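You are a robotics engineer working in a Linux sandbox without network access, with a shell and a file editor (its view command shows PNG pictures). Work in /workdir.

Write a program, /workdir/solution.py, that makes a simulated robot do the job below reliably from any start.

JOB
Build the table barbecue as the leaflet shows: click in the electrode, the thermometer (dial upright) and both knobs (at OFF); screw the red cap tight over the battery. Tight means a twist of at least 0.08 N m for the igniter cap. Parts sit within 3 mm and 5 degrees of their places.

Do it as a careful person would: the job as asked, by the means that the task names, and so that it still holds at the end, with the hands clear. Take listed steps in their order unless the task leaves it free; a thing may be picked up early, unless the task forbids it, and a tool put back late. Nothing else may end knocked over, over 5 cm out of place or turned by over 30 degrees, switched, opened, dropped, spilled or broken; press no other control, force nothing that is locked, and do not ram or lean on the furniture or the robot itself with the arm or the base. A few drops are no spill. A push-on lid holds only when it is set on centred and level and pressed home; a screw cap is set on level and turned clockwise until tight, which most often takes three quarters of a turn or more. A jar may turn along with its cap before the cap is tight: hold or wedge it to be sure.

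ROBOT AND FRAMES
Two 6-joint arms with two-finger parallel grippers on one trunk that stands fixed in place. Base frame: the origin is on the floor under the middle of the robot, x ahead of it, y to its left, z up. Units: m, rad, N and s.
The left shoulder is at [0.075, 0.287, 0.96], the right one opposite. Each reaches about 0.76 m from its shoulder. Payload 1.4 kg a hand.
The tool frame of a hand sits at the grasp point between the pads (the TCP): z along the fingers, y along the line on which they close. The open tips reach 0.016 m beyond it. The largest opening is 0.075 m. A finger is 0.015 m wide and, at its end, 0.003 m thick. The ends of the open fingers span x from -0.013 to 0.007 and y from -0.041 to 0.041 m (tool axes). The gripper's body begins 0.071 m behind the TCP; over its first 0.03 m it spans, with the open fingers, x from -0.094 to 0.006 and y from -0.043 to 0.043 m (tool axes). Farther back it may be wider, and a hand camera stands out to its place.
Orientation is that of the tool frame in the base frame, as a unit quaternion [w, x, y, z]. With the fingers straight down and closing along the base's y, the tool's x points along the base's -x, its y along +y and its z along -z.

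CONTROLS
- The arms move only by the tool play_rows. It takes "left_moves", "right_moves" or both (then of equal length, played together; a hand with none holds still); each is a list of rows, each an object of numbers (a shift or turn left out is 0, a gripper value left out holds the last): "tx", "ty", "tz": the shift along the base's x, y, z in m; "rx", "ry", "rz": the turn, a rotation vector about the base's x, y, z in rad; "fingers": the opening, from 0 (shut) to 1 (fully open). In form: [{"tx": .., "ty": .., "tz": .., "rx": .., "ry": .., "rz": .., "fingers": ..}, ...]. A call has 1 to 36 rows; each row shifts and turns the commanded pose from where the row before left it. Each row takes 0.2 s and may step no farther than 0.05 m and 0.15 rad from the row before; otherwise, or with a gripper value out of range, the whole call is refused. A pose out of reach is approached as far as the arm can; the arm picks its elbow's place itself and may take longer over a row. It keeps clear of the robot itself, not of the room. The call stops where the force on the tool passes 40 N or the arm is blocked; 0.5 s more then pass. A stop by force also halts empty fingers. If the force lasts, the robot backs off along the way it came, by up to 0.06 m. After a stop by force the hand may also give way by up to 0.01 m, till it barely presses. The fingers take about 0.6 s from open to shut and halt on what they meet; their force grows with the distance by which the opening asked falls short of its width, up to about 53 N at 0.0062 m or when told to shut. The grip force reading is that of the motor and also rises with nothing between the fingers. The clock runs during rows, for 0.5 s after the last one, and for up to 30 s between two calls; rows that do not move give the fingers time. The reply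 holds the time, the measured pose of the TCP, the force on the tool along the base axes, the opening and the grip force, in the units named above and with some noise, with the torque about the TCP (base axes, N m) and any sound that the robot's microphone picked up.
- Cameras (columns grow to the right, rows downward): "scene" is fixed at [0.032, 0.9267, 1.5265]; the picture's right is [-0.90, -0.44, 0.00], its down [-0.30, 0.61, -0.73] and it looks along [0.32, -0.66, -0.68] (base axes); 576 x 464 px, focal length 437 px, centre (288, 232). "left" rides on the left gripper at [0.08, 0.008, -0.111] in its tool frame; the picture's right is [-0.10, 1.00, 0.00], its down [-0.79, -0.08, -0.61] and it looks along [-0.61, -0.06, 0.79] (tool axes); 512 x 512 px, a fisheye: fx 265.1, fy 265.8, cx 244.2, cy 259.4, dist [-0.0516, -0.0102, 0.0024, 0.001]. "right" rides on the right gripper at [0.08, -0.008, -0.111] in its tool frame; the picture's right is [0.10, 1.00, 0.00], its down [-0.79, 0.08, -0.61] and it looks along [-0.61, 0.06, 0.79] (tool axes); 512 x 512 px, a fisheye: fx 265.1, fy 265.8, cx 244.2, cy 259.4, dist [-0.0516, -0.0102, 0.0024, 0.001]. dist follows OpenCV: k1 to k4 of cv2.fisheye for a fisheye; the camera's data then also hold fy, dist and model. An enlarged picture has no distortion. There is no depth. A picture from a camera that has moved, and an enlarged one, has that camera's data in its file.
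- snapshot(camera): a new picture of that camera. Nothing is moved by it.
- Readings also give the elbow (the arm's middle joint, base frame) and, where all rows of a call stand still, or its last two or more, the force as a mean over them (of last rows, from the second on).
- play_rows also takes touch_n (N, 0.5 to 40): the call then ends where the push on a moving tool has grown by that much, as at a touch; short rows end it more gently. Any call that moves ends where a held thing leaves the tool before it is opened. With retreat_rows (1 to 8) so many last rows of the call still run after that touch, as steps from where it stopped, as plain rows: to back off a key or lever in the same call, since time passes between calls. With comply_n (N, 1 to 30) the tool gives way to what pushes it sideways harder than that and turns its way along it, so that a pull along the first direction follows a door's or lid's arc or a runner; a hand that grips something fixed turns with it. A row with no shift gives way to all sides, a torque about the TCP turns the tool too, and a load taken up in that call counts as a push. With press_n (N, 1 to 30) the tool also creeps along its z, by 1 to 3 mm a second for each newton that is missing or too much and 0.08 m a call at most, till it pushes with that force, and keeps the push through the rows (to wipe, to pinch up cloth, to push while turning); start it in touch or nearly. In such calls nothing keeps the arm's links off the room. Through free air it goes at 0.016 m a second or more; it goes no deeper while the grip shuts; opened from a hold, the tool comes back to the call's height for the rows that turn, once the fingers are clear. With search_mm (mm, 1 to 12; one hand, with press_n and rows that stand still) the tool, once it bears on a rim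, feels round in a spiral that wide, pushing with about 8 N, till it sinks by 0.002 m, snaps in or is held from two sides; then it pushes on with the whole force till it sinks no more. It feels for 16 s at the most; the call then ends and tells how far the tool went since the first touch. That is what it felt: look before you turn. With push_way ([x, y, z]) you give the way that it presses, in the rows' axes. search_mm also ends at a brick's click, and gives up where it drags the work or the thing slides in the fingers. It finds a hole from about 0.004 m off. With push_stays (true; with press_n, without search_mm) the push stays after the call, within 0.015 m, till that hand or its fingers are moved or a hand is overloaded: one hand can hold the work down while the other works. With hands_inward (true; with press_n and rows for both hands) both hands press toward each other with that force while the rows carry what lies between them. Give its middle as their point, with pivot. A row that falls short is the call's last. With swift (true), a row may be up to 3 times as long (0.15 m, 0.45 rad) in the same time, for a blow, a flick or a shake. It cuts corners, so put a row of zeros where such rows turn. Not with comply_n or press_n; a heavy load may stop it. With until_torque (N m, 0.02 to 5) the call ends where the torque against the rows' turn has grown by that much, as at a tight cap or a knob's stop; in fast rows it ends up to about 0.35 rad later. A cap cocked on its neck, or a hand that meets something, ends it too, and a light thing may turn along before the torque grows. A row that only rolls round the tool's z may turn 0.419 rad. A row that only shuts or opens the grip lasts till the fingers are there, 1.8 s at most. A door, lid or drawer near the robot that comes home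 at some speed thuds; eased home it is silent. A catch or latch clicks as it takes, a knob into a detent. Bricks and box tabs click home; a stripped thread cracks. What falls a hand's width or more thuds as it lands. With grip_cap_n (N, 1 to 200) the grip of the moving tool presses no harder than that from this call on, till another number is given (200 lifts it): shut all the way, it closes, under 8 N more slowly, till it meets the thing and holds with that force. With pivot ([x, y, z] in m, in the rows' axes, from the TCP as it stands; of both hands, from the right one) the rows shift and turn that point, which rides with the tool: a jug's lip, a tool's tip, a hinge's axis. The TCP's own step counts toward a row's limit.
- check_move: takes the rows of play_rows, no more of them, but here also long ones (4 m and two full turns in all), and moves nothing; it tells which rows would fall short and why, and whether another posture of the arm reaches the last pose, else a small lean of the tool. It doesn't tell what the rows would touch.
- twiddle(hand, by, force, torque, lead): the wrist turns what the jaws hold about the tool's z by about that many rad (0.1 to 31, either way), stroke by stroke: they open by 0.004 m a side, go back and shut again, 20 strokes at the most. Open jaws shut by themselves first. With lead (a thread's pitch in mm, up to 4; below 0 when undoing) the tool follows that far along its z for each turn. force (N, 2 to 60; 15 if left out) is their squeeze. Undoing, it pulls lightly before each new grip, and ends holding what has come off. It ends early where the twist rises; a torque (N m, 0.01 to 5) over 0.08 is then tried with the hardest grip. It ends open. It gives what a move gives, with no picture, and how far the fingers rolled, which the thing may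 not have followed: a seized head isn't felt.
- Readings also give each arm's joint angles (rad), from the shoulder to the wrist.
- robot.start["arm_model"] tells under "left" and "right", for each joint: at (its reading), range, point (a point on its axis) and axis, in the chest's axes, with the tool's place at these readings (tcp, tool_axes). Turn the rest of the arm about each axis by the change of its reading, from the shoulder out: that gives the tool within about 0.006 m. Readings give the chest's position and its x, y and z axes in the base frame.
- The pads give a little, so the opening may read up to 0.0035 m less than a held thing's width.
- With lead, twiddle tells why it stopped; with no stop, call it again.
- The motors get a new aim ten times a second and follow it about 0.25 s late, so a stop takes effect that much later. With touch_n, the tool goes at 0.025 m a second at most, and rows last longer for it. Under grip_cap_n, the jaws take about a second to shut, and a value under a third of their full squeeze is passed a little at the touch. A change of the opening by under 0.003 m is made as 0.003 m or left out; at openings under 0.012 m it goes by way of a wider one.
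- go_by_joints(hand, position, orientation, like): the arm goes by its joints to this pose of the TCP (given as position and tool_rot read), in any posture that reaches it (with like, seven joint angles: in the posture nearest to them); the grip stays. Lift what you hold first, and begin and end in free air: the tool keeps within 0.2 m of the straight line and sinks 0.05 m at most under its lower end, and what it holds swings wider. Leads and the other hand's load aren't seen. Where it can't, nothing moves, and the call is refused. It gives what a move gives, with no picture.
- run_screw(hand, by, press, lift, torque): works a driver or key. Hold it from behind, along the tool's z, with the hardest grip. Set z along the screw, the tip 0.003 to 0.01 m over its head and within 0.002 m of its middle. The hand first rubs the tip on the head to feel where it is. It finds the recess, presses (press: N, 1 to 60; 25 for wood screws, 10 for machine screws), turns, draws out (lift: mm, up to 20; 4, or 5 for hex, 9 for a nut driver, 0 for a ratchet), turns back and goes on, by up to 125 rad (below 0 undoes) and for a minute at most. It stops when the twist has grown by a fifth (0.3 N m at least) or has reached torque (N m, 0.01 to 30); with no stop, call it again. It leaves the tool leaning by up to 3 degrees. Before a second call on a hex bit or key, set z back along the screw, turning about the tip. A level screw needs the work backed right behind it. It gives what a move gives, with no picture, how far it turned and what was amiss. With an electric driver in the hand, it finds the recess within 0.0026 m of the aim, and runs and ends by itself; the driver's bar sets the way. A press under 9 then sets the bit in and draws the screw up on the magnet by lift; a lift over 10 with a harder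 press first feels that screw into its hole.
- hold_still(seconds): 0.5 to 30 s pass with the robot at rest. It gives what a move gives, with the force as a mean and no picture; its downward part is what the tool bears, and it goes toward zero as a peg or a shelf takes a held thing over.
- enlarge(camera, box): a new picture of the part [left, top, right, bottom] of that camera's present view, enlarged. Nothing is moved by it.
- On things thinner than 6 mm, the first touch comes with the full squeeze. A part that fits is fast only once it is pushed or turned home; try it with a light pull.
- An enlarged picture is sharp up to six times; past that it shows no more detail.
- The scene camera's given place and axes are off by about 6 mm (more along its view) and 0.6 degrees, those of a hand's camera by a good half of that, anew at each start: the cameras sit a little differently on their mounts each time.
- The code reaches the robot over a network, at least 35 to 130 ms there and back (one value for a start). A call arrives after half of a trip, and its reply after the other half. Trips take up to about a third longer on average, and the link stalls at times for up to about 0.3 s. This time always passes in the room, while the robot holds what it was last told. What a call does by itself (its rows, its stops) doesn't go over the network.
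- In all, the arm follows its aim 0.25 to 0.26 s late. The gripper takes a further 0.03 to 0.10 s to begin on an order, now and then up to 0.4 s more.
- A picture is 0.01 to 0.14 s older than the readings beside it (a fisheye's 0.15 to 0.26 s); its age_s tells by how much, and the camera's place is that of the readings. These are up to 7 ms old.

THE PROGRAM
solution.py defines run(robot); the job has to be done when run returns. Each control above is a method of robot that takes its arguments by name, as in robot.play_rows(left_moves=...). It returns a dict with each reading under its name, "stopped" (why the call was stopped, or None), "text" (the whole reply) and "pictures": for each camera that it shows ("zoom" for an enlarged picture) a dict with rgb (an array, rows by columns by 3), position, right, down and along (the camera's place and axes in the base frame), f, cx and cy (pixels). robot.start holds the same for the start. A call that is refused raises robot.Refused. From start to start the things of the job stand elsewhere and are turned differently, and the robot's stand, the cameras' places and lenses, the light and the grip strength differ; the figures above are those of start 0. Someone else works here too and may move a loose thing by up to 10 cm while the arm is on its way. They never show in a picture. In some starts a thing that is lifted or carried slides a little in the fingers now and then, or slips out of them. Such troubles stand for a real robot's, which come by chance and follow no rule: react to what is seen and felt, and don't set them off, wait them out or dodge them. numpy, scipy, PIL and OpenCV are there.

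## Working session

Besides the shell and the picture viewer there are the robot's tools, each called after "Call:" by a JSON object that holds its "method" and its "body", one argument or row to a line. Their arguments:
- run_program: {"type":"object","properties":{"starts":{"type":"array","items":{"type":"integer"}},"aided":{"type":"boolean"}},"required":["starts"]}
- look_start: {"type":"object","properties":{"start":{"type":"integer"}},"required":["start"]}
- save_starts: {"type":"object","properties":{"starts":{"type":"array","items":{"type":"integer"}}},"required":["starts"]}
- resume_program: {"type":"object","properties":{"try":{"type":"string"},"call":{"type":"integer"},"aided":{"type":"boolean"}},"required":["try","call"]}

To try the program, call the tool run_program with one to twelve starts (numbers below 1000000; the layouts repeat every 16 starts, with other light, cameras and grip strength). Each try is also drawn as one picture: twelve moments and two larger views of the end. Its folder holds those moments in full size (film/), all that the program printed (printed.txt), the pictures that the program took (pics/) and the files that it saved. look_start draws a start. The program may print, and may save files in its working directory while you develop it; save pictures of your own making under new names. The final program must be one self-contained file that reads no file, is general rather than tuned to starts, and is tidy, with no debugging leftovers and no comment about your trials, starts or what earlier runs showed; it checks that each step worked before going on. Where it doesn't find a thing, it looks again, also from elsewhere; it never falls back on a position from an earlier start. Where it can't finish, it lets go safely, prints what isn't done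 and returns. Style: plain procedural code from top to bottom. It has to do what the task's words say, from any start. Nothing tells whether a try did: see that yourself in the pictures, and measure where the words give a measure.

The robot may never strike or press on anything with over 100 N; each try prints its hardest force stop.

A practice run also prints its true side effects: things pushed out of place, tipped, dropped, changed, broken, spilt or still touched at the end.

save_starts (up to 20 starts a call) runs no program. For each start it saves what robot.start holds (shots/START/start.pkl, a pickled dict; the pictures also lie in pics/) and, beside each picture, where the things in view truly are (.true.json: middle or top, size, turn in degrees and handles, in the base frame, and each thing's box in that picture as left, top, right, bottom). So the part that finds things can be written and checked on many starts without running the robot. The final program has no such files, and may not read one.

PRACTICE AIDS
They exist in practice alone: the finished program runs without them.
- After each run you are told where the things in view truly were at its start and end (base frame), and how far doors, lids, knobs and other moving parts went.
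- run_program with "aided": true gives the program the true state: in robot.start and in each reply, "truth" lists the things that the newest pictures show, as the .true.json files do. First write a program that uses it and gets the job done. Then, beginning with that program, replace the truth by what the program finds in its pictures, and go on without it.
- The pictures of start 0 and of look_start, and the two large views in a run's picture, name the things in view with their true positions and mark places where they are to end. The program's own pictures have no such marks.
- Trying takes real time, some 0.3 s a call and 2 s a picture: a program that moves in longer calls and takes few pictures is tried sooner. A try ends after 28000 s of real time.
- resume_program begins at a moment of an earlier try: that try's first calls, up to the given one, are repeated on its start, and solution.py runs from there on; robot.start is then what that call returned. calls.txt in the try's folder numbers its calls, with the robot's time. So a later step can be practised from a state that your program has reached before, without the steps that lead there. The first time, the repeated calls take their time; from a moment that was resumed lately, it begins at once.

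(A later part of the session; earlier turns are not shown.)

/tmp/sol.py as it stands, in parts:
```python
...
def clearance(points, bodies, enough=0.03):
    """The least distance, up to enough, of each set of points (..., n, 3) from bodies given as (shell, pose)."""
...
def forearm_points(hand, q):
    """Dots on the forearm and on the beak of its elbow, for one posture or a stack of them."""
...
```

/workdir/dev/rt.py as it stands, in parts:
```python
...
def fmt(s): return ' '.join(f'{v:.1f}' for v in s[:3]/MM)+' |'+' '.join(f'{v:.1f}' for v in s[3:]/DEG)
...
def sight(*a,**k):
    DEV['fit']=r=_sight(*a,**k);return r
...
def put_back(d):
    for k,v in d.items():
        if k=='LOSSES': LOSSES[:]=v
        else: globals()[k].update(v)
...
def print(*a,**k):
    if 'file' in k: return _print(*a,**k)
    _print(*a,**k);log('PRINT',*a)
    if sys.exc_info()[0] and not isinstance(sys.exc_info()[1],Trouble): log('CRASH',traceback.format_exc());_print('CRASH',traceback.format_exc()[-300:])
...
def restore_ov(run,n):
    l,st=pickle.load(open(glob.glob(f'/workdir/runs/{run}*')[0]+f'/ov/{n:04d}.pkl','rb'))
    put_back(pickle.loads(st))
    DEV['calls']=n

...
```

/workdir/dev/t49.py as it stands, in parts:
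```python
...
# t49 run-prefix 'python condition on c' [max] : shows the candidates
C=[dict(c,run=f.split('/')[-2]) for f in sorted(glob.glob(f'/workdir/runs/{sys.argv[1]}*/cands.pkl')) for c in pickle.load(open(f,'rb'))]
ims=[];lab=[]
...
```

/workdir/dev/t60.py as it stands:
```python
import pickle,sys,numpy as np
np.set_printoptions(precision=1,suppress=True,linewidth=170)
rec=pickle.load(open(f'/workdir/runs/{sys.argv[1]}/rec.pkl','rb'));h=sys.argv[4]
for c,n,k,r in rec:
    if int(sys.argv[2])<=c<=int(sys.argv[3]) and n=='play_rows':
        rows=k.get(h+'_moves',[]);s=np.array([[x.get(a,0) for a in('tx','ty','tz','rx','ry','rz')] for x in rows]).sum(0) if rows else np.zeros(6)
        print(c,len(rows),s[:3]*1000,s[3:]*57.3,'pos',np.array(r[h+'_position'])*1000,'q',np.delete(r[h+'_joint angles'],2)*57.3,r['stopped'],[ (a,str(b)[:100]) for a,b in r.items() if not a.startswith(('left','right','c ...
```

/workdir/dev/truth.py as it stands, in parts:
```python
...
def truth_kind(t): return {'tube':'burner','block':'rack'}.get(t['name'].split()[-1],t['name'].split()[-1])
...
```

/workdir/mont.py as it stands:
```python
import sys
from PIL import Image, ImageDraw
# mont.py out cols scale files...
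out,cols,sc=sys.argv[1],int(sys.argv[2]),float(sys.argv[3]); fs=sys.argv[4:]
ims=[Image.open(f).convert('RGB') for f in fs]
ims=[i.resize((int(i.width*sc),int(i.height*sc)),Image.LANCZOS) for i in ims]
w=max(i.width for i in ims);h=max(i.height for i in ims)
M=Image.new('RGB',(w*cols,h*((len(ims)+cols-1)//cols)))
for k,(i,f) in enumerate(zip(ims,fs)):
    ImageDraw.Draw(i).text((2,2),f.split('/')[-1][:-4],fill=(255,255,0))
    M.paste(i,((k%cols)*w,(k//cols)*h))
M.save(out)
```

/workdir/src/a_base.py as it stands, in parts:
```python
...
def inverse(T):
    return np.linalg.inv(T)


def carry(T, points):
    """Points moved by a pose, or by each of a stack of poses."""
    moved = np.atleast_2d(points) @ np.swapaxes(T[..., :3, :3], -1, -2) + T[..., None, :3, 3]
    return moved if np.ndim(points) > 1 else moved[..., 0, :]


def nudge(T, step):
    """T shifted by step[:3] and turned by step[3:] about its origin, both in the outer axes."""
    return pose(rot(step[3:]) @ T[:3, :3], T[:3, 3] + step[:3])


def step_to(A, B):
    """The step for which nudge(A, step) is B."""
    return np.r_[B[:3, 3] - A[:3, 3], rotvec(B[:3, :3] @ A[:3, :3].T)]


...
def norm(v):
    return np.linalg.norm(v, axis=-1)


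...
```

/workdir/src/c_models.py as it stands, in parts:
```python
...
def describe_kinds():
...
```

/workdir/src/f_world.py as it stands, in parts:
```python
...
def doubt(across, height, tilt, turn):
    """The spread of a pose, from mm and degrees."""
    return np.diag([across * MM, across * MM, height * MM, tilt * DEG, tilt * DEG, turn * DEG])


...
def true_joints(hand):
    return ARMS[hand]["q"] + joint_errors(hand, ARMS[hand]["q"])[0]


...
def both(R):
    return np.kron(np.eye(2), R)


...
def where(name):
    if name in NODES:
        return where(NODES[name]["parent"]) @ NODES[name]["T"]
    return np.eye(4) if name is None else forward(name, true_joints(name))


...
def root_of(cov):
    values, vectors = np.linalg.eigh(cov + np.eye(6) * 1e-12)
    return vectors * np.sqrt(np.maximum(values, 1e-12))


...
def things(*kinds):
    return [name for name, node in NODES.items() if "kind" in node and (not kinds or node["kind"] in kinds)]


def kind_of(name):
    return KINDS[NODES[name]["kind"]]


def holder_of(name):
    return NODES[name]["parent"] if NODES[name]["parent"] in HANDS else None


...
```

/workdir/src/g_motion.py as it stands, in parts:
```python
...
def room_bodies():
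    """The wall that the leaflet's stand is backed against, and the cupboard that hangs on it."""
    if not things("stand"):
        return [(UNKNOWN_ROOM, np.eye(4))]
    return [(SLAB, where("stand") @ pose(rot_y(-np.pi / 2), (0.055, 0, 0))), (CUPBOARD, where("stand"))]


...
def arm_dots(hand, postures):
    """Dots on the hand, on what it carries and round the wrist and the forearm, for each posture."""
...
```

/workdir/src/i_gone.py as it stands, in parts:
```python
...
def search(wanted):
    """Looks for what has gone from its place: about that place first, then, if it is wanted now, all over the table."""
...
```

```bash
cd /workdir; python - <<'EOF'
import pickle
rec=pickle.load(open('runs/051_start70/rec.pkl','rb'))
for c,n,k,r in rec:
    if c in(512,595): print(r['stopped'])
EOF
W=150 ./lg 051_start70 478 625 | grep -v "see \| > " | head -90; python dev/t60.py 051_start70 505 514 left | cut -c1-170
```

```text
stopped in row 3 (left hand): the arm was blocked (forearm on something outside); the commanded pose is now the measured one
stopped in row 2 (left hand): the arm was blocked (forearm on something outside); the commanded pose is now the measured one
 479 756 home_in 2 calls [-1.6 0.6 -1.6] -> [0.1 0.3 0.] rot [0.6 -0. -0.2]
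 480 756 SEAT tent 2 believed -0.4 0.7 29.0 |0.0 0.7 -0.2 true [-0.8 2.3 24.] tilt 0 yaw -180
 480 756 home_in 0 calls [0.7 0.3 -0.] -> [0.7 0.3 -0.] rot [0.7 -0.1 -0.2]
 493 772 lower 13 calls [0.7 0.3 33.] -> [-2.9 1.1 -0.1] rot [1.4 0.6 -0.1]
 494 772 SEAT tent 2 believed -1.0 -1.3 -4.6 |19.1 1.1 -0.3 true [-1.6 -1.7 -33.] tilt 20 yaw -180
 496 776 SEAT tent 2 believed -1.5 4.0 57.9 |17.2 0.7 -0.2 true [-1.8 1.5 27.] tilt 21 yaw -180
 498 780 home_in 2 calls [4.1 1.2 -0.1] -> [0. -0.4 -0.1] rot [-0.7 -3.9 -0.]
 499 780 SEAT tent 2 believed 0.6 2.2 58.2 |4.9 -0.6 0.1 true [0.2 1.6 42.] tilt 9 yaw -180
 500 781 home_in 1 calls [2.1 -0.9 0.2] -> [0.6 0.1 0.7] rot [-0.9 -2.6 0.3]
 501 781 SEAT tent 2 believed -0.0 2.0 59.0 |3.2 -0.9 0.3 true [0.3 0.6 45.] tilt 7 yaw -180
 501 781 home_in 0 calls [2. -0.2 1.] -> [2. -0.2 1.] rot [-1.1 -3.2 0.3]
 503 784 SEAT tent 2 believed -0.7 0.7 36.9 |0.9 -0.1 -0.2 true [-1.7 -0.5 28.] tilt 4 yaw -180
 506 788 home_in 3 calls [0.7 0.6 7.9] -> [-0.1 -0.2 1.6] rot [-0.1 0.1 -0.3]
 507 788 SEAT tent 2 believed 0.1 0.5 30.8 |0.1 -0.2 -0.2 true [-0.7 -0.5 24.] tilt 4 yaw -180
 508 790 home_in 1 calls [0.5 -0.2 1.8] -> [-0.4 -0. -1.4] rot [-0.2 -0.1 -0.2]
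 509 790 SEAT tent 2 believed 0.1 0.5 28.0 |0.5 -0.2 -0.2 true [-0.7 -0.5 22.] tilt 4 yaw -180
 509 790 home_in 0 calls [0.5 -0.2 -1.] -> [0.5 -0.2 -1.] rot [-0.3 -0.5 -0.2]
 512 794 lower 3 calls [0.5 -0.2 32.] -> [3.5 2.4 34.] rot [-0.4 -0.3 -1.5]
 513 794 SEAT tent 2 believed -2.9 3.1 29.6 |0.3 -0.4 -1.6 true [-2.8 2.4 22.] tilt 4 yaw 179
 516 798 home_in 3 calls [3.2 2.7 0.6] -> [-0.4 0.3 -0.7] rot [0.2 0.2 0.2]
 517 798 SEAT tent 2 believed -0.6 0.5 28.4 |0.1 0.2 0.1 true [-1.7 -0.5 22.] tilt 3 yaw -180
 517 798 home_in 0 calls [0.5 0.5 -0.6] -> [0.5 0.5 -0.6] rot [0.2 -0.1 0.1]
 520 802 lower 3 calls [0.5 0.5 32.4] -> [0.9 0.4 32.8] rot [0.2 0. 0.1]
 521 802 SEAT tent 2 believed -0.6 0.3 28.9 |0.1 0.2 0.1 true [-0.7 -0.7 22.] tilt 3 yaw -180
 523 804 SEAT tent 2 believed 0.3 1.4 29.2 |0.2 0.2 0.1 true [0.3 0.5 22.] tilt 3 yaw -180
 526 808 home_in 3 calls [1.4 -0.4 0.2] -> [-0.4 -0.6 -1.4] rot [0.3 -0.3 0.]
 527 808 SEAT tent 2 believed 0.5 0.6 27.6 |0.5 0.3 0.1 true [0.3 -0.5 21.] tilt 3 yaw -180
 528 810 home_in 1 calls [0.6 -0.6 -1.4] -> [0.3 -0.4 -0.6] rot [0.3 -0.4 0.1]
 529 810 SEAT tent 2 believed 0.3 0.6 28.4 |0.5 0.2 0.1 true [0.3 -0.5 21.] tilt 3 yaw -180
 529 810 home_in 0 calls [0.5 -0.4 -0.6] -> [0.5 -0.4 -0.6] rot [0.2 -0.5 0.1]
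 532 814 lower 3 calls [0.5 -0.4 32.4] -> [0.5 0.6 32.3] rot [0.2 -0.5 0.1]
 533 814 SEAT tent 2 believed -1.1 -0.8 28.5 |0.5 0.1 0.1 true [-0.6 -1.7 21.] tilt 3 yaw -180
 535 815 SEAT tent 2 believed -2.2 0.2 30.3 |0.4 0.1 0.1 true [-1.7 -0.5 23.] tilt 3 yaw -180
 538 819 home_in 3 calls [0.3 2.2 1.3] -> [-0.5 -0.8 1.7] rot [0.2 -0.2 -0.2]
 539 819 SEAT tent 2 believed 0.7 0.3 30.7 |0.4 0.2 -0.2 true [0.3 -0.4 25.] tilt 0 yaw -180
 540 821 home_in 1 calls [0.2 -0.8 1.7] -> [0.1 -0.4 1.5] rot [0.1 -0.1 -0.2]
 541 821 SEAT tent 2 believed 0.5 0.2 30.6 |0.2 0.0 -0.2 true [0.3 -0.4 25.] tilt 0 yaw -180
 541 821 home_in 0 calls [0.2 -0.5 1.6] -> [0.2 -0.5 1.6] rot [-0. -0.2 -0.2]
 544 825 lower 3 calls [0.2 -0.5 34.6] -> [-0.1 -0.9 34.2] rot [0.2 -0.1 -0.1]
 545 825 SEAT tent 2 believed 2.0 -0.8 30.4 |0.2 0.2 -0.1 true [1.4 -1.6 25.] tilt 0 yaw -180
 547 827 SEAT tent 2 believed 1.9 -1.0 30.4 |0.4 0.1 -0.1 true [1.3 -1.7 25.] tilt 0 yaw -180
 550 831 home_in 3 calls [-1.1 -1.9 1.4] -> [0.3 -0.3 0.2] rot [0.1 -0.1 0.]
 551 831 SEAT tent 2 believed 1.0 1.3 29.8 |0.3 -0.0 0.0 true [1.2 0.3 24.] tilt 0 yaw -180
 554 835 home_in 3 calls [1.2 -1.1 0.8] -> [-0.4 -0.1 -1.1] rot [0. 0.3 0.1]
 555 835 SEAT tent 2 believed 0.6 0.3 28.4 |-0.2 -0.1 0.1 true [1.3 -0.7 23.] tilt 0 yaw -180
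 555 835 home_in 0 calls [0.3 -0.7 -0.6] -> [0.3 -0.7 -0.6] rot [-0.1 0.2 0.1]
 558 839 lower 3 calls [0.3 -0.7 32.4] -> [0.3 -0.5 32.6] rot [-0.1 0.1 0.2]
 559 839 SEAT tent 2 believed 0.6 0.3 28.6 |-0.1 -0.1 0.1 true [0.3 -0.6 23.] tilt 0 yaw -180
 561 841 SEAT tent 2 believed 0.4 2.8 29.2 |-0.1 -0.1 0.1 true [0.3 1.9 23.] tilt 0 yaw -180
 564 845 home_in 3 calls [2.8 -0.6 0.2] -> [1.2 0.4 -0.2] rot [-0.1 0.2 0.2]
 565 845 SEAT tent 2 believed -0.6 1.5 28.7 |-0.1 -0.1 0.2 true [-0.7 0.8 22.] tilt 3 yaw -180
 568 849 home_in 3 calls [1.5 0.5 -0.3] -> [1.3 0.8 -1.9] rot [-0. -0.4 0.3]
 569 849 SEAT tent 2 believed -0.9 1.6 27.1 |0.4 -0.0 0.2 true [-0.7 0.8 21.] tilt 0 yaw -180
 572 853 home_in 3 calls [1.6 0.8 -1.9] -> [1.1 0.6 -2.1] rot [-0. -0.9 0.2]
 573 853 SEAT tent 2 believed -0.9 1.5 26.7 |0.9 0.0 0.2 true [-0.7 0.8 22.] tilt 0 yaw -180
 576 857 home_in 3 calls [1.6 0.7 -2.3] -> [0.1 0.1 -0.1] rot [0.1 -1.3 0.]
 581 863 lower 5 calls [0.1 0.1 32.9] -> [0. 0.3 33.8] rot [0.1 -0.9 0.1]
 582 863 SEAT tent 2 believed -0.3 -1.1 29.9 |1.1 0.1 0.1 true [-0.6 -1.7 24.] tilt 0 yaw -180
 584 864 SEAT tent 2 believed -0.7 -2.7 31.5 |1.4 0.1 0.2 true [-0.7 -3. 25.] tilt 0 yaw -180
 587 868 home_in 3 calls [-2.6 0.7 2.5] -> [-9.3 -0.2 4.1] rot [-0.1 1.4 0.1]
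 588 868 SEAT tent 2 believed 0.4 -8.0 33.1 |-1.1 -0.2 0.1 true [-0.4 -8. 29.] tilt 0 yaw -180
 591 872 home_in 3 calls [-8. -0.1 4.1] -> [-0.5 -0.4 0.6] rot [0. 0.1 -0.]
 592 872 SEAT tent 2 believed 0.3 0.7 29.9 |0.2 -0.0 0.0 true [-0.8 0. 25.] tilt 0 yaw -180
 592 872 home_in 0 calls [0.7 -0.4 0.9] -> [0.7 -0.4 0.9] rot [-0. -0.2 0.]
 597 879 lower 5 calls [0.7 -0.4 33.9] -> [0.3 1.5 34.7] rot [-0. -0.1 -1.]
 598 879 SEAT tent 2 believed -1.7 0.6 30.2 |-0.2 -0.1 -1.1 true [-1.7 0.3 24.] tilt 0 yaw 179
 600 880 SEAT tent 2 believed -1.8 4.7 35.5 |0.6 -0.0 -1.1 true [-1.8 4. 29.] tilt 0 yaw 179
 603 884 home_in 3 calls [4.8 1.4 6.5] -> [1.9 0.5 0.7] rot [0.2 0.4 -0.1]
 604 884 SEAT tent 2 believed -0.6 2.5 29.8 |-0.2 0.1 -0.1 true [-0.7 2. 24.] tilt 0 yaw -180
 607 888 home_in 3 calls [2.5 0.4 0.8] -> [2.1 -0.1 -2.4] rot [0.3 -0.7 -0.1]
 608 888 SEAT tent 2 believed -0.3 2.6 26.4 |0.8 0.3 -0.0 true [-0.7 2. 23.] tilt 0 yaw -180
 611 892 home_in 3 calls [2.6 0.1 -2.6] -> [1.8 -0. -0.2] rot [0.4 -1.8 -0.]
 612 892 SEAT tent 2 believed -0.2 2.6 28.8 |1.9 0.5 -0.0 true [-0.7 2. 23.] tilt 0 yaw -180
 615 896 home_in 3 calls [2.6 0. -0.2] -> [1.5 0.7 -0.9] rot [0.5 -2.1 0.2]
 618 899 lower 3 calls [1.5 0.7 32.1] -> [1.3 -0. 34.7] rot [0.6 -2.2 0.]
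 619 899 SEAT tent 2 believed 0.0 -1.5 30.7 |2.4 0.6 0.0 true [-0.6 -1.7 23.] tilt 3 yaw -180
 620 901 TROUBLE feed_in it does not go in
 620 901 PRINT tent: it does not go in
 620 901 RECOVER tent
 620 901 BACK_OFF left
 625 906 TRAVEL left [442. 245. 945.] tilt 0
 625 906 home_in 0 calls [-0. -0. -0.] -> [-0. -0. -0.] rot [0. 0. 0.]
505 3 [-0.  -0.4 -3.2] [-0.   0.4 -0.1] pos [438.6 332.2 861.7] q [-3.8 56.4 53.5 86.8 91.4 -4.2] None []
506 3 [ 0.  -0.2 -2.6] [-0.   0.3 -0. ] pos [438.6 332.6 860.2] q [-3.8 56.7 53.3 86.8 91.4 -4.2] None []
508 3 [-0.3  0.2 -1.4] [-0.   0.2  0. ] pos [438.4 332.7 857.6] q [-3.8 56.5 54.2 86.  91.4 -4.2] None []
510 3 [-0.2  0.1 -2.5] [-0.   0.3  0. ] pos [438.4 332.5 857.3] q [-3.8 57.3 53.1 86.9 91.5 -4.2] None []
511 3 [ 0.1  0.  -2.5] [-0.   0.3  0. ] pos [438.7 332.5 855.4] q [-3.8 57.7 52.8 86.9 91.5 -4.2] None []
512 3 [ 0.2 -0.1 -2.5] [-0.   0.2 -0. ] pos [442.6 335.1 859.8] q [-3.8 57.5 51.8 87.  91.7 -5.5] stopped in row 3 (left hand): the arm was blocked (forearm on something 
514 3 [-2.7 -4.   1.5] [0.6 0.3 1.6] pos [439.7 332.7 861.4] q [-3.7 56.7 52.9 87.  91.7 -4.1] None []
```

```bash
cd /workdir; W=150 ./lg 051_start60 60 150 | grep -v "see \| > \|cand\|stand now" | head -60; W=150 ./lg 051_start70 1325 1400 | grep -v "see \| > \|cand\|stand now" | head -50
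```

```text
 63 158 PRINT electrode: there is no way to hold it
 63 158 RECOVER electrode
 63 158 BACK_OFF left
 64 159 TRAVEL left [457. 248. 906.] tilt 0
 66 162 PLAN_FETCH electrode
 66 162 TRAVEL left [350. 12. 932.] tilt 6
 69 169 LOSE electrode
 70 169 PRINT electrode: there is no way to hold it
 70 169 RECOVER electrode
 70 169 BACK_OFF left
 71 172 SEARCH ['firebox']
 71 172 TAKE electrode left cost 3.3
 71 172 TRAVEL left [353. -19. 788.] tilt 10
 75 177 home_in 0 calls [0.5 -2.1 -3.2] -> [0.5 -2.1 -3.2] rot [0.3 -0.1 0.4]
 78 181 home_in 1 calls [-0.6 3. -2.] -> [0.6 0.2 2.1] rot [-0.1 -0.3 -0.]
 83 186 lower 5 calls [0.6 0.2 14.1] -> [-0.8 1.1 -1.1] rot [0.3 0.2 -0.5]
 87 191 held -1.8 -0.0 -1.7 |1.6 -0.6 0.2
 87 191 friction [1.3 2.5 1.8 5. 4.2 4.5] [1.1 2.7 0.8 5. 4.2 4.5]
 87 191 SAVE took electrode real 215
 87 191 SET_DOWN electrode firebox [-45. -130. 95.]
 87 191 TRAVEL left [313. 322. 877.] tilt 79
 93 205 home_in 2 calls [-3.4 -3.7 2.8] -> [1.4 0.6 0.3] rot [0.4 -0.7 0.1]
 101 215 lower 7 calls [-0. -0.2 16.9] -> [0.4 -0. 8.] rot [-1.1 1.2 0.5]
 101 215 LET_GO electrode
 106 219 friction [0.7 1.6 0.2 5. 5.5 0.9] [1.1 2.7 0.8 5. 4.2 4.5]
 106 219 SAVE down electrode real 231
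 106 219 TAKE electrode left cost 0.0
 106 219 TRAVEL left [317. 318. 887.] tilt 0
 113 230 home_in 1 calls [0.2 3.1 1.7] -> [-0.1 0.5 -0.2] rot [0.1 -0.1 -0.7]
 116 233 home_in 1 calls [-1. 0.5 1.3] -> [-1. 0.5 -1.] rot [0.2 0.2 -0.4]
 119 236 lower 3 calls [-1. 0.5 11.] -> [0.2 -0. -0.] rot [0.4 1.6 -0.4]
 123 241 held -0.0 0.3 -1.1 |-0.8 -1.1 -0.5
 123 241 friction [0.7 1.6 0.9 5. 5.5 0.9] [1.1 2.7 0.8 5. 4.2 4.5]
 123 241 SAVE took electrode real 243
 123 241 FEED_IN electrode roll 0
 123 241 TRAVEL left [451. 312. 921.] tilt 1
 126 246 SEAT electrode believed 1.9 -0.2 120.6 |0.1 -0.3 0.8 true [1.5 -0.8 121.2] tilt 1 yaw -178
 129 248 SEAT electrode believed -0.2 2.4 90.6 |0.5 -0.1 -0.0 true [-0. 2.1 91.2] tilt 0 yaw -180
 130 250 home_in 1 calls [2.3 -0. -0.1] -> [1. 0.4 -1.] rot [-0.1 -0.2 0.]
 131 250 SEAT electrode believed -0.4 0.9 89.4 |0.2 -0.1 -0.0 true [-0.9 0. 90.2] tilt 0 yaw -180
 131 250 home_in 0 calls [0.8 0.3 -1.3] -> [0.8 0.3 -1.3] rot [-0.1 -0.2 -0.]
 134 254 SEAT electrode believed -0.7 -0.4 17.7 |0.2 0.0 0.1 true [-0.8 -1. 18.2] tilt 0 yaw -180
 137 258 home_in 3 calls [-0.4 0.7 4.2] -> [-0.4 -0.4 0.1] rot [0. 0.2 -0.1]
 138 258 SEAT electrode believed 0.2 -0.7 12.9 |-0.3 0.0 -0.0 true [-0.8 -1. 14.2] tilt 0 yaw -180
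 139 260 home_in 1 calls [-0.8 -0.1 -0.6] -> [-0.7 0.1 -0.3] rot [-0. 0.3 -0.]
 140 260 SEAT electrode believed -0.1 -0.6 13.0 |-0.3 -0.1 -0.0 true [-0.8 -1. 14.2] tilt 0 yaw -180
 140 260 home_in 0 calls [-0.6 0.1 -0.5] -> [-0.6 0.1 -0.5] rot [-0. 0.3 -0.]
 148 270 lower 8 calls [-0.6 0.1 17.] -> [-0.5 0.7 4.6] rot [0.9 0.4 -0.5]
 150 270 SEAT electrode believed -0.6 -0.0 1.3 |-0.4 0.8 -0.2 true [0.5 -0.9 2.2] tilt 1 yaw 179
 150 270 MAKE_FAST electrode
 150 270 PRESS_HOME electrode
1325 2006 SEAT thermometer believed -0.3 -0.4 27.9 |0.1 -0.1 -0.1 true [-1.1 -0.8 26.] tilt 1 yaw 0
1325 2006 home_in 0 calls [-0.5 0.2 -0.1] -> [-0.5 0.2 -0.1] rot [-0.1 -0.1 -0.1]
1339 2024 lower 14 calls [-0.5 0.2 31.9] -> [0.9 -1. 6.] rot [-1.1 -0.4 0.5]
1341 2024 SEAT thermometer believed 1.1 0.3 1.9 |0.2 -1.0 0.6 true [-0. -0.1 1.] tilt 0 yaw 1
1341 2024 MAKE_FAST thermometer
1341 2024 SET_UPRIGHT thermometer
1341 2024 FIND_MARKS thermometer
1342 2024 marks thermometer 1342 facing 0.88 peak 1.79 at 0
1342 2024 LET_GO thermometer
1346 2030 SEAT thermometer believed 1.5 0.5 2.3 |-0.2 -0.8 -59.6 true [-0. -0.1 1.] tilt 0 yaw -59
1346 2030 friction [0.4 3.1 1.2 2.4 4.9 3.3] [0.6 2.3 1.2 5. 4.2 4.5]
1346 2030 SAVE put thermometer real 1443
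1346 2030 TRAVEL left [399. 257. 971.] tilt 15
1352 2042 home_in 0 calls [-0. -0.1 0.7] -> [-0. -0.1 0.7] rot [0.1 0.6 -0.3]
1356 2047 home_in 2 calls [1.3 -0.6 3.8] -> [-0.5 -0.1 -1.3] rot [0.2 0.2 0.1]
1359 2051 lower 3 calls [-0.5 -0.1 10.7] -> [-0.3 0.3 -1.2] rot [0.4 1.3 0.2]
1360 2053 MAKE_FAST thermometer
1360 2053 SET_UPRIGHT thermometer
1360 2053 FIND_MARKS thermometer
1361 2053 marks thermometer 1361 facing 0.65 peak 0.67 at 0
1362 2057 FIND_MARKS thermometer
1363 2057 marks thermometer 1363 facing 0.65 peak 0.79 at 0
1363 2057 PRESS_HOME thermometer
1367 2063 SEAT thermometer believed -0.0 0.4 1.8 |-0.1 -0.4 -0.5 true [-0.3 -0.1 1.] tilt 1 yaw 0
1367 2063 SQUARE_UP thermometer
1367 2063 home_in 0 calls [0.4 -0. -1.] -> [0.4 -0. -1.] rot [-0.4 0.1 -0.]
1371 2069 SEAT thermometer believed 0.0 0.3 1.7 |-0.1 -0.5 -0.7 true [-0.3 -0.1 1.] tilt 1 yaw 0
1371 2069 SQUARE_UP thermometer
1371 2069 home_in 0 calls [0.3 -0. -1.] -> [0.3 -0. -1.] rot [-0.4 0.2 -0.]
1375 2075 SEAT thermometer believed -0.4 -0.0 2.1 |-1.0 -0.3 -1.2 true [-0.3 -0. 1.] tilt 1 yaw -1
1375 2075 TROUBLE press_home it does not click
1375 2075 LET_GO thermometer
1378 2080 TROUBLE make_fast it does not click
1378 2080 PRINT thermometer: it does not click
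1378 2080 RECOVER thermometer
1378 2080 BACK_OFF left
1379 2082 TRAVEL left [383. 253. 1023.] tilt 11
1381 2084 TRAVEL left [392. 257. 970.] tilt 10
1386 2091 home_in 0 calls [-0.2 -1.1 0.5] -> [-0.2 -1.1 0.5] rot [0.5 0.4 -1.]
1388 2094 home_in 0 calls [-0.3 0.1 -0.4] -> [-0.3 0.1 -0.4] rot [-0.1 0.4 -0.3]
1391 2098 lower 3 calls [-0.3 0.1 11.6] -> [-0.6 0. 0.2] rot [0.3 1.3 0.]
1392 2099 MAKE_FAST thermometer
1392 2099 SET_UPRIGHT thermometer
1392 2099 FIND_MARKS thermometer
1393 2099 marks thermometer 1393 facing 0.90 peak 1.73 at 0
1393 2099 PRESS_HOME thermometer
1397 2105 SEAT thermometer believed -1.2 0.2 1.5 |-0.6 0.0 -0.0 true [-0.3 -0.1 1.] tilt 1 yaw 0
1397 2105 SQUARE_UP thermometer
1399 2108 home_in 2 calls [0.3 1.1 -1.] -> [0.5 -0.2 -0.4] rot [-0.3 0.4 -0.1]
```

```bash
cd /workdir; W=170 ./lg 051_start70 425 496 | grep -v " > " | head -70;  python mont.py v/a.png 3 0.62 runs/051_start70/ov/0477.png runs/051_start70/ov/0480.png runs/051_start70/ov/0494.png runs/051_start70/ov/0509.png runs/051_start70/ov/0545.png runs/051_start70/ov/0612.png
```

```text
 426 690 home_in 2 calls [-2.4 -0.7 2.9] -> [0.1 0.6 -1.1] rot [0.3 0.1 -0.3]
 427 690 see firebox 427 W True 0.68 542 0.6 0.6 0.6 |0.1 -0.1 0.0
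 427 690 see tent 1 427 W True 0.59 161 -0.1 -0.0 0.1 |0.0 0.1 -0.0
 427 690 SEAT tent 1 believed -0.2 -0.5 56.5 |-0.3 0.2 -0.3 true [-0.5 -0.3 56.] tilt 0 yaw -180
 427 690 home_in 0 calls [-0.4 0.1 -1.5] -> [-0.4 0.1 -1.5] rot [0.2 0.3 -0.3]
 429 692 see firebox 429 W True 0.67 465 -0.0 0.3 0.1 |0.0 -0.0 0.1
 429 692 see tent 1 429 W True 0.65 154 -0.2 0.0 0.2 |-0.0 -0.1 -0.0
 429 692 SEAT tent 1 believed -0.3 -1.0 30.2 |-0.2 0.2 0.2 true [-0.5 -0.3 29.] tilt 0 yaw -180
 432 696 home_in 3 calls [-1. 0.3 1.2] -> [0.5 -0.2 1.2] rot [0.1 0.1 0.2]
 433 696 see firebox 433 W True 0.67 467 -0.1 -0.1 -0.1 |-0.0 0.0 -0.0
 433 696 see tent 1 433 W True 0.63 157 -0.1 -0.0 0.2 |-0.0 -0.0 -0.0
 433 696 SEAT tent 1 believed 0.1 0.5 30.5 |-0.1 0.1 0.2 true [-0.5 0.7 30.] tilt 0 yaw -180
 433 696 home_in 0 calls [0.5 -0.1 1.5] -> [0.5 -0.1 1.5] rot [0.1 0.1 0.2]
 446 712 lower 13 calls [0.5 -0.1 34.5] -> [0.2 -0.1 4.5] rot [0.2 0.3 0.3]
 447 712 see firebox 447 W True 0.68 380 0.6 -0.4 0.1 |-0.0 -0.1 -0.0
 447 712 see tent 1 447 W True 0.64 94 -0.1 -0.0 0.1 |-0.0 -0.0 0.0
 447 712 SEAT tent 1 believed -0.2 -0.3 0.5 |-0.4 0.2 0.3 true [-0.5 0.7 0.] tilt 0 yaw -180
 447 712 MAKE_FAST tent 1
 447 712 LET_GO tent 1
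 450 719 CHECK_SEATED tent 1
 450 719 CHECK_LAYER tent
 451 719 see firebox 451 W True 0.65 636 0.1 -0.0 0.1 |-0.0 -0.0 0.1
 451 719 see tent 1 451 W True 0.80 126 -1.4 0.1 -0.1 |-0.3 0.4 0.3
 452 719 see tent 1 452 Z True 0.76 128 0.3 0.1 0.2 |0.1 -0.2 0.0
 452 719 see tent 3 451 W True 0.62 151 0.4 -0.3 -0.2 |-0.2 -0.1 0.1
 452 719 SEAT tent 1 believed -0.3 -1.0 -0.0 |0.3 -0.4 -179.7 true [-0.5 0.7 0.] tilt 0 yaw 0
 452 719 friction [0.9 3.7 1.1 5. 4. 4.7] [1. 2.8 0.9 5. 4.2 4.5]
 452 719 SAVE put tent 1 real 525
 452 719 TAKE tent 2 left cost 3.9
 452 719 TRAVEL left [423. 49. 787.] tilt 0
 457 727 see firebox 457 W True 0.62 225 -0.2 0.1 -0.3 |0.0 0.1 -0.0
 457 727 see tent 2 457 W True 0.78 162 -0.1 -1.4 0.7 |-0.2 -0.0 0.0
 458 727 see tent 2 458 Z True 0.77 163 0.0 0.0 0.0 |-0.0 0.0 0.0
 459 728 home_in 1 calls [0.1 2.6 -2.6] -> [1.6 0.5 3.] rot [-0.4 -0.6 -0.4]
 461 730 see tent 2 461 Z True 0.74 177 -0.0 0.2 -0.1 |0.0 0.0 0.1
 463 733 home_in 2 calls [-2.1 -1.1 -0.2] -> [0.8 -0.7 0.1] rot [-0.2 -0. 0.3]
 466 737 lower 3 calls [0.8 -0.7 12.1] -> [-3.5 1.6 -0.9] rot [0.2 0.9 0.2]
 470 741 see tent 2 470 Z True 0.74 169 -0.0 0.2 -0.2 |-0.0 0.3 -0.3
 470 741 held -3.3 0.1 -0.6 |0.0 -0.6 0.3
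 470 741 friction [1.3 3.6 0.6 5. 4. 4.7] [1. 2.8 0.9 5. 4.2 4.5]
 470 741 SAVE took tent 2 real 534
 470 741 FEED_IN tent 2 roll 0
 470 741 TRAVEL left [438. 335. 917.] tilt 1
 473 747 see firebox 473 W True 0.65 614 -0.5 -0.1 0.1 |-0.0 0.0 -0.2
 473 747 see tent 2 473 W True 0.66 170 -3.4 0.1 -0.7 |-0.2 0.6 0.1
 473 747 SEAT tent 2 believed -0.8 -1.9 89.6 |0.1 -0.2 -0.1 true [-1.8 1.3 84.] tilt 0 yaw -180
 475 750 see firebox 475 W True 0.63 550 -0.7 0.8 -0.5 |0.1 0.1 -0.0
 475 750 see tent 2 475 W True 0.69 168 0.4 0.1 -0.5 |0.3 0.2 -0.0
 475 750 SEAT tent 2 believed -0.6 0.7 59.2 |-0.3 0.0 0.1 true [-0.9 3.3 54.] tilt 0 yaw -180
 475 750 home_in 0 calls [0.7 0.4 1.2] -> [0.7 0.4 1.2] rot [0. 0.3 0.1]
 477 753 see firebox 477 W True 0.66 453 -0.5 0.5 -0.2 |0.1 0.1 -0.0
 477 753 see tent 2 477 W True 0.71 170 0.5 0.0 -0.2 |0.1 0.1 -0.0
 477 753 SEAT tent 2 believed -0.6 -1.6 27.4 |-0.4 0.2 -0.0 true [-0.7 0.3 23.] tilt 0 yaw -180
 479 756 home_in 2 calls [-1.6 0.6 -1.6] -> [0.1 0.3 0.] rot [0.6 -0. -0.2]
 480 756 see firebox 480 W True 0.64 464 -0.6 0.1 -0.1 |0.1 0.1 -0.0
 480 756 see tent 2 480 W True 0.73 169 0.3 0.0 -0.1 |0.1 0.1 0.0
 480 756 SEAT tent 2 believed -0.4 0.7 29.0 |0.0 0.7 -0.2 true [-0.8 2.3 24.] tilt 0 yaw -180
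 480 756 home_in 0 calls [0.7 0.3 -0.] -> [0.7 0.3 -0.] rot [0.7 -0.1 -0.2]
 493 772 lower 13 calls [0.7 0.3 33.] -> [-2.9 1.1 -0.1] rot [1.4 0.6 -0.1]
 494 772 see firebox 494 W True 0.65 371 0.7 0.1 0.3 |0.0 -0.1 0.1
 494 772 see tent 2 494 W True 0.67 116 2.1 -0.1 -0.1 |-1.1 -19.8 -0.4
 494 772 SEAT tent 2 believed -1.0 -1.3 -4.6 |19.1 1.1 -0.3 true [-1.6 -1.7 -33.] tilt 20 yaw -180
 496 776 see firebox 496 W True 0.64 528 -1.3 0.3 -0.4 |0.1 0.2 -0.1
 496 776 see tent 2 496 W True 0.76 139 2.4 -0.1 0.1 |-0.3 2.2 -0.0
 496 776 SEAT tent 2 believed -1.5 4.0 57.9 |17.2 0.7 -0.2 true [-1.8 1.5 27.] tilt 21 yaw -180
```

View /workdir/v/a.png

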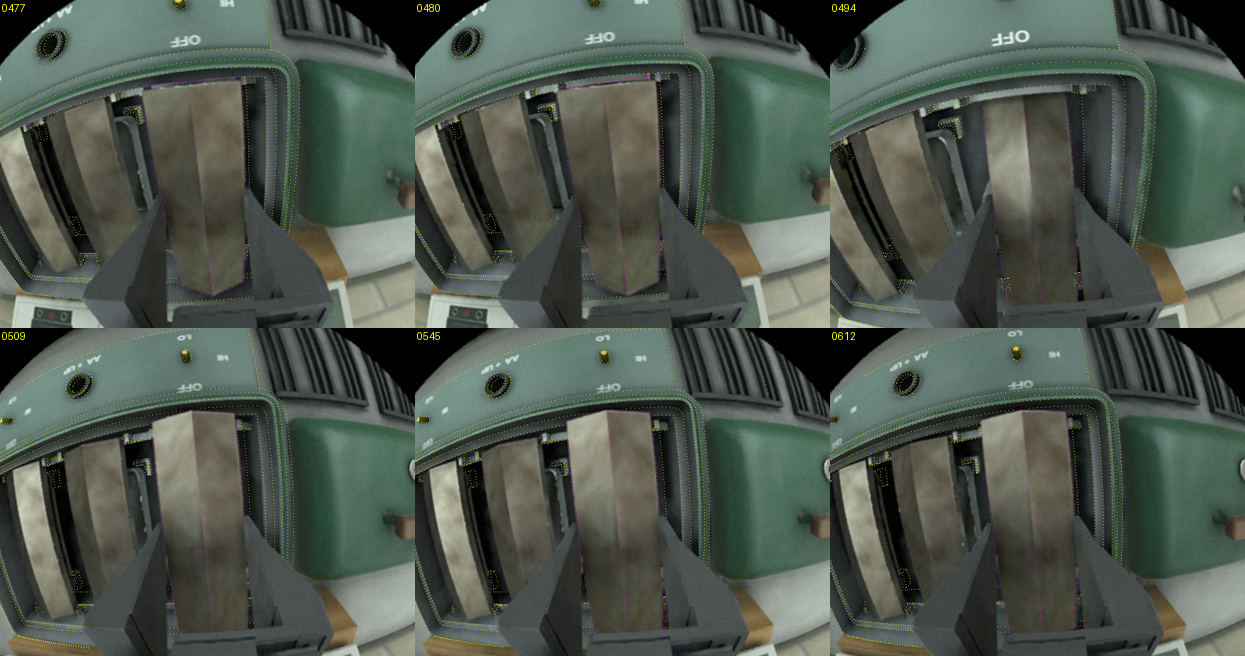

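```bash
cd /workdir; cat > dev/t78.py <<'EOF'
import glob,re,sys,numpy as np
np.set_printoptions(precision=1,suppress=True)
n=0
for f in sorted(sum([glob.glob(f'runs/{a}*/log.txt') for a in sys.argv[1:]],[])):
    on=None
    for l in open(f):
        if 'FEED_IN' in l: on=[];sees=[]
        m=re.search(r'^ *(\d+).*SEAT (\w+)( \d)? believed (\S+) (\S+) (\S+) \|.* true \[(.*)\] tilt (\S+)',l)
        if on is not None and m: on.append((m[1],m[2],np.array([float(m[i]) for i in(4,5,6)])-np.array(m[7].split(),float),m[8]))
        if on and ' lower ' in l:
            n+=1;d=on[-1][2]
            if abs(d[2])>2.9 or np.hypot(*d[:2])>2.2: print(f[5:16],on[0][0],on[0][1],'first',on[0][2],'last',d,'tilt',on[-1][3])
            on=None
print(n)
EOF
python dev/t78.py 044 045 046 047 048 049 050 051; grep -n "def truth_pose" -A22 dev/truth.py
```

```text
045_start50 666 tent first [0.2 0.9 0. ] last [-0.4 -0.9  4.4] tilt 0
045_start50 930 knob first [ 1.2 -0.2 -0.3] last [2.2 0.3 0.2] tilt 0
045_start50 980 battery first [ 3.4 -0.6 -1. ] last [ 3.2  0.5 -1.2] tilt 1
045_start51 951 knob first [-4.2  2.   1.1] last [-2.7  1.   0.5] tilt 0
046_start52 536 tent first [1.5 0.7 4.3] last [1.8 1.3 5. ] tilt 7
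046_start52 884 grate first [-0.1  1.4  0. ] last [ 0.5 -2.3 -0.1] tilt 0
046_start52 995 knob first [ 4.1  2.4 -0.8] last [2.  1.7 1. ] tilt 0
046_start52 1491 hood first [ 1.9  2.  -0.2] last [2.3 1.1 0.3] tilt 0
046_start53 745 knob first [-0.1  3.5 -0.4] last [ 0.   2.7 -0.2] tilt 0
046_start53 790 knob first [0.8 2.2 0.4] last [ 1.5  2.3 -0.2] tilt 0
047_start56 214 burner first [0.4 2.  0.4] last [ 1.2  2.5 -1.3] tilt 0
048_start59 586 grate first [0.1 0.2 1.2] last [-0.3 -3.7  1.3] tilt 0
049_start57 528 tent first [ 1.9 -5.9  1.2] last [ 0.3 -6.2  0.7] tilt 0
049_start57 570 tent first [  0.6 -10.1   3.2] last [-0.4 -0.9 17.7] tilt 12
049_start57 859 battery first [ 2.2 -0.5 -1.1] last [ 2.5 -0.6 -1.8] tilt 1
049_start57 1174 hood first [-1.7  2.2  4.9] last [-0.8  4.1  1. ] tilt 0
049_start62 258 burner first [ 0.3  1.  -0.3] last [1.2 2.1 0.1] tilt 0
049_start63 778 knob first [-0.5  2.5  0. ] last [-0.3  2.3  0.5] tilt 0
050_start64 787 knob first [-0.3  3.6  2.2] last [-1.5  5.1  1.8] tilt 6
050_start64 1248 hood first [-0.7  2.   7.5] last [1.2 2.3 2.3] tilt 0
050_start65 317 burner first [-0.4 -0.1  3.9] last [-0.3 -0.3  3.1] tilt 0
050_start65 1381 hood first [-2.4 -0.4 14.2] last [1.1 2.5 2.3] tilt 0
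050_start66 693 tent first [ 3.1 -0.6  6. ] last [ 2.9 -0.3  7. ] tilt 15
050_start66 1033 grate first [-0.2  1.2 -1.1] last [ 1.2  1.9 -1. ] tilt 0
050_start66 1237 knob first [0.1 0.3 2.6] last [-1.3  1.4  3.5] tilt 7
050_start66 1398 cap first [ 3.   1.2 -4.2] last [ 1.8  0.3 -3.4] tilt 0
050_start66 1604 hood first [-2.4  1.4  3.6] last [ 0.3  2.5 -0.1] tilt 0
050_start67 1217 knob first [-3.7  1.4  1.2] last [-2.6  0.9  0.7] tilt 0
050_start67 1638 hood first [-4.   1.2 11.4] last [1.  1.3 3.5] tilt 0
051_start60 643 grate first [ 0.3  1.1 -0.4] last [ 0.  -4.6  0.8] tilt 0
051_start60 950 battery first [-3.5 -0.1  0.8] last [-2.5  1.1  0.2] tilt 0
051_start70 473 tent first [ 1.  -3.2  5.6] last [ 0.4 -1.6  5. ] tilt 0
051_start70 761 grate first [0.7 0.  8.1] last [ 0.2 -1.4  4.3] tilt 0
051_start71 1122 hood first [-1.   1.1  3.3] last [1.1 2.2 2.3] tilt 0
051_start72 827 knob first [0.8 2.2 2.5] last [1.3 2.4 0.9] tilt 0
051_start72 1124 hood first [1.  5.3 7.6] last [0.8 2.4 2.8] tilt 0
277
9:def truth_pose(t):
10-    k=truth_kind(t);T=pose(rot_z(t['yaw']*DEG),[*t['centre'][:2],t['foot_top_z'][0]-.74])
11-    if k=='firebox': T=T@shift(0,.0305,0)
12-    if k=='knob': T=T@shift(0,-.001,0)
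13-    if k in('electrode','thermometer','battery'): T=pose(rot_z(t['yaw']*DEG)@rot_y(t['tilt']*DEG),np.array(t['centre'])-[0,0,.74])@shift(0,0,-t['size'][2]/2)
14-    elif t.get('tilt',0)>2: T=T@pose(rot_y(t['tilt']*DEG))
15-    return T
16-def enter_truth(tr,s,sd=1):
17-    RIG['surveyed']=True
18-    cnt={}
19-    for t in tr:
20-        k=truth_kind(t);cnt[k]=cnt.get(k,0)+1;n=k+(f' {cnt[k]}' if k in('burner','tent','grate','knob') else '')
21-        set_node(n,'table',truth_pose(t),doubt(sd,.1,.05,sd),kind=k,wander=WANDERS.get(k,ON_TABLE),seat=None)
22-        if k=='firebox': set_node('stand','table',shift(*ROOM[s%16],0)@shift(.0124,.0064,0),doubt(8,0,0,.5),kind='stand',wander=doubt(0,0,0,0))
```

```bash
cd /workdir; cat > dev/t79.py <<'EOF'
import sys
exec(open('/workdir/dev/rt.py').read())
describe_kinds();h=sys.argv[2]
for n in sys.argv[3:]:
    restore_ov(sys.argv[1],int(n));q=true_joints(h);F=forearm_points(h,q)
    print(n,'q',q/DEG,{k:round(clearance(F[None],[(kind_of(k)['shell'],where(k))],.2)[0]*1000) for k in things() if not holder_of(k) and k in('stand','hood','firebox')},'room',clearance(F[None],room_bodies(),.2)*1000,'all',{k:round(clearance(arm_dots(h,[q]),[(kind_of(k)['shell'],where(k))],.2)[0]*1000) for k in('stand','hood')})
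    L=carry(inverse(where('stand')),F);print(L[L[:,0].argsort()[-4:]]*1000)
EOF
python dev/t79.py 051_start70 left 480 509 592 612; grep -n "def stand_pieces" -A14 src/c_models.py; python -c "
from PIL import Image
import glob
print(sorted(glob.glob('runs/051_start70/film/*')))"
```

```text
480 q [-4.4 36.1 84.2 59.3 90.6 -7.2] {'stand': 108, 'firebox': 200, 'hood': 200} room [161.3] all {'stand': 40, 'hood': 93}
[[-108.9   49.5  356.8]
 [-108.9   84.7  387.7]
 [-107.6   49.6  372.3]
 [-106.3   49.8  387.8]]
509 q [-3.6 56.5 54.3 87.2 92.6 -6.2] {'stand': 29, 'firebox': 134, 'hood': 192} room [89.4] all {'stand': -17, 'hood': 92}
[[-37.   47.4 351.8]
 [-36.5  82.4 320.8]
 [-35.7  47.4 336.3]
 [-34.4  47.5 320.9]]
592 q [-3.5 57.2 52.6 88.2 92.8 -5.8] {'stand': 27, 'firebox': 134, 'hood': 194} room [86.8] all {'stand': -18, 'hood': 94}
[[-34.9  46.1 354.2]
 [-33.8  81.2 323.3]
 [-33.3  46.2 338.8]
 [-31.8  46.2 323.3]]
612 q [-3.4 53.5 58.8 83.7 93.1 -5.7] {'stand': 39, 'firebox': 135, 'hood': 198} room [98.3] all {'stand': -10, 'hood': 92}
[[-45.3  80.4 324.8]
 [-45.1  45.4 355.9]
 [-44.2  45.4 340.4]
 [-43.3  45.4 324.9]]
67:def stand_pieces():
68-    foot = block(0, 0, 66.7, 215, 0, 89, "beech")
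69-    leaflet = turned(block(0, 0, 1.5, 205, 0, 292.4, "paper"), rot_y(0.286), (-67, 0, 90))
70-    behind = prism([(-72, 0), (66, 0), (66, 375), (12, 375), (-72, 90)], -217, 217, "beech")
71-    return [foot, leaflet], [behind]
72-
73-
74-def rack_pieces():
75-    wood = block(0, 0, 25, 55, 0, 24, "beech")
76-    return [wood] + [lathe([(r, 24), (r, 24.1)], "black", 0, y, sides=12) for r, y in ((2.5, -29), (7, 31))], [wood]
77-
78-
79-def electrode_pieces():
80-    return ([lathe([(5.7, 0), (6.2, 0.6), (6.2, 20.8), (3, 23.9)], "white", sides=20),
81-             lathe([(1, 23.9), (1, 28.9)], "grey", sides=6)],
['runs/051_start70/film/00_0s.png', 'runs/051_start70/film/01_60s.png', 'runs/051_start70/film/02_113s.png', 'runs/051_start70/film/03_198s.png', 'runs/051_start70/film/04_314s.png', 'runs/051_start70/film/05_488s.png', 'runs/051_start70/film/06_747s.png', 'runs/051_start70/film/07_920s.png', 'runs/051_start70/film/08_1150s.png', 'runs/051_start70/film/09_1414s.png', 'runs/051_start70/film/10_1742s.png', 'runs/051_start70/film/11_2142s.png']
```

```bash
cd /workdir; cat > dev/t80.py <<'EOF'
import sys
exec(open('/workdir/dev/rt.py').read())
describe_kinds();name=sys.argv[2]
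for n in sys.argv[3:]:
    l,st=pickle.load(open(glob.glob(f'runs/{sys.argv[1]}*')[0]+f'/ov/{int(n):04d}.pkl','rb'));put_back(pickle.loads(st));h=l['hand'];node=NODES[name]
    B=inverse(where('firebox'));turn=both(where(h)[:3,:3]);T0=where(name)
    t=[t for t in l['truth'] if truth_kind(t)==node['kind'] and norm(np.array(t['centre'])[:2]-T0[:2,3])<.03];print(n,'truth',[(a['centre'],a['foot_top_z'],a.get('tilt')) for a in t],'point',node['point']/MM)
    r=sight(name,l,T0,doubt(.3,.3,.3,.3),1);print('  tight %.2f %d'%(r['score'],r['count']),fmt(step_to(B@T0,B@r['T'])))
    R=[];W=np.c_[turn@node['wander'],np.r_[0,0,.004,0,0,0]];W=root_of(W@W.T)
    for s in np.random.default_rng(1).standard_normal((14,6))@W.T:
        r=sight(name,l,nudge(T0,s),W*.7,1);R.append(r)
    for r in sorted(R,key=lambda r:-r['score'])[:6]: print('   %.2f %d'%(r['score'],r['count']),fmt(step_to(B@T0,B@r['T'])))
EOF
python dev/t80.py 051_start70 "tent 2" 470 473 475 480 509; python - <<'EOF'
import cv2,pickle
ims=[]
for n in (470,473,480):
    im=cv2.imread(f'/workdir/runs/051_start70/ov/{n:04d}.png');print(im.shape)
    if n!=470: im=im[90:520,180:480]
    ims.append(cv2.resize(im,(int(im.shape[1]*800/im.shape[0]),800),interpolation=cv2.INTER_CUBIC))
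import numpy as np
cv2.imwrite('/workdir/v/a.png',np.hstack(ims[1:]))
EOF
```

```text
470 truth [([0.424, 0.048, 0.783], [0.772, 0.794], 0)] point [0. 0. 6.]
  tight 0.74 168 -0.2 0.2 -0.5 |-0.3 -0.0 -0.2
   0.74 168 -0.2 0.3 -0.6 |-0.2 0.0 -0.3
   0.74 168 -0.2 0.3 -0.6 |-0.2 0.0 -0.3
   0.74 168 -0.1 0.2 -0.6 |-0.2 0.0 -0.3
   0.74 168 -0.2 0.2 -0.6 |-0.3 0.0 -0.3
   0.74 169 -0.2 0.3 -0.7 |-0.2 -0.0 -0.2
   0.74 169 -0.1 0.3 -0.6 |-0.2 -0.0 -0.2
473 truth [([0.443, 0.334, 0.908], [0.896, 0.92], 1)] point [0. 0. 6.]
  tight 0.54 169 -0.1 -0.8 -0.8 |0.5 0.1 0.3
   0.67 169 0.0 -1.2 -3.5 |-1.2 -0.1 0.3
   0.66 169 0.0 -1.2 -3.5 |-1.2 -0.0 0.2
   0.66 170 -0.0 -1.2 -3.5 |-1.2 0.2 0.2
   0.66 170 -0.1 -1.2 -3.5 |-1.2 0.4 0.3
   0.66 170 -0.0 -1.2 -3.5 |-1.2 0.2 0.2
   0.66 170 -0.0 -1.2 -3.4 |-1.2 0.2 0.3
475 truth [([0.445, 0.333, 0.878], [0.866, 0.89], 1)] point [0. 0. 6.]
  tight 0.59 171 -0.2 1.5 -1.3 |-1.0 0.4 0.0
   0.68 168 -0.3 2.1 -2.9 |-0.4 1.0 -0.0
   0.68 168 -0.3 2.1 -2.9 |-0.4 1.0 -0.0
   0.68 168 -0.2 2.1 -2.9 |-0.4 0.9 -0.0
   0.68 167 -0.2 2.1 -2.9 |-0.4 0.8 -0.0
   0.68 167 -0.2 2.1 -2.9 |-0.4 0.8 -0.1
   0.68 168 -0.3 2.1 -2.8 |-0.4 0.9 -0.0
480 truth [([0.444, 0.333, 0.849], [0.836, 0.861], 1)] point [0. 0. 6.]
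  tight 0.73 171 -0.1 1.3 -0.4 |-0.4 0.3 0.0
   0.74 171 -0.2 1.4 -0.7 |-0.3 0.7 0.0
   0.74 171 -0.1 1.5 -0.9 |-0.2 0.3 0.0
   0.74 171 -0.1 1.5 -0.9 |-0.2 0.1 0.0
   0.74 171 -0.1 1.5 -0.8 |-0.2 0.5 0.0
   0.74 171 -0.1 1.5 -0.9 |-0.2 0.4 0.0
   0.74 171 -0.1 1.5 -0.8 |-0.2 0.4 0.0
509 truth [([0.44, 0.333, 0.85], [0.834, 0.866], 4)] point [0. 0. 6.]
  tight 0.69 138 0.0 0.1 0.0 |0.2 -0.0 -0.0
   0.70 137 -0.1 0.2 0.3 |0.8 0.2 0.0
   0.70 137 -0.1 0.2 0.3 |0.7 0.2 0.0
   0.70 138 0.0 0.1 0.2 |0.6 -0.1 -0.0
   0.70 137 -0.0 0.2 0.5 |0.8 0.2 0.0
   0.70 138 -0.0 0.1 0.2 |0.6 0.1 -0.0
   0.69 138 0.1 0.0 0.2 |1.0 -0.4 0.0
(512, 512, 3)
(530, 670, 3)
(530, 670, 3)
```

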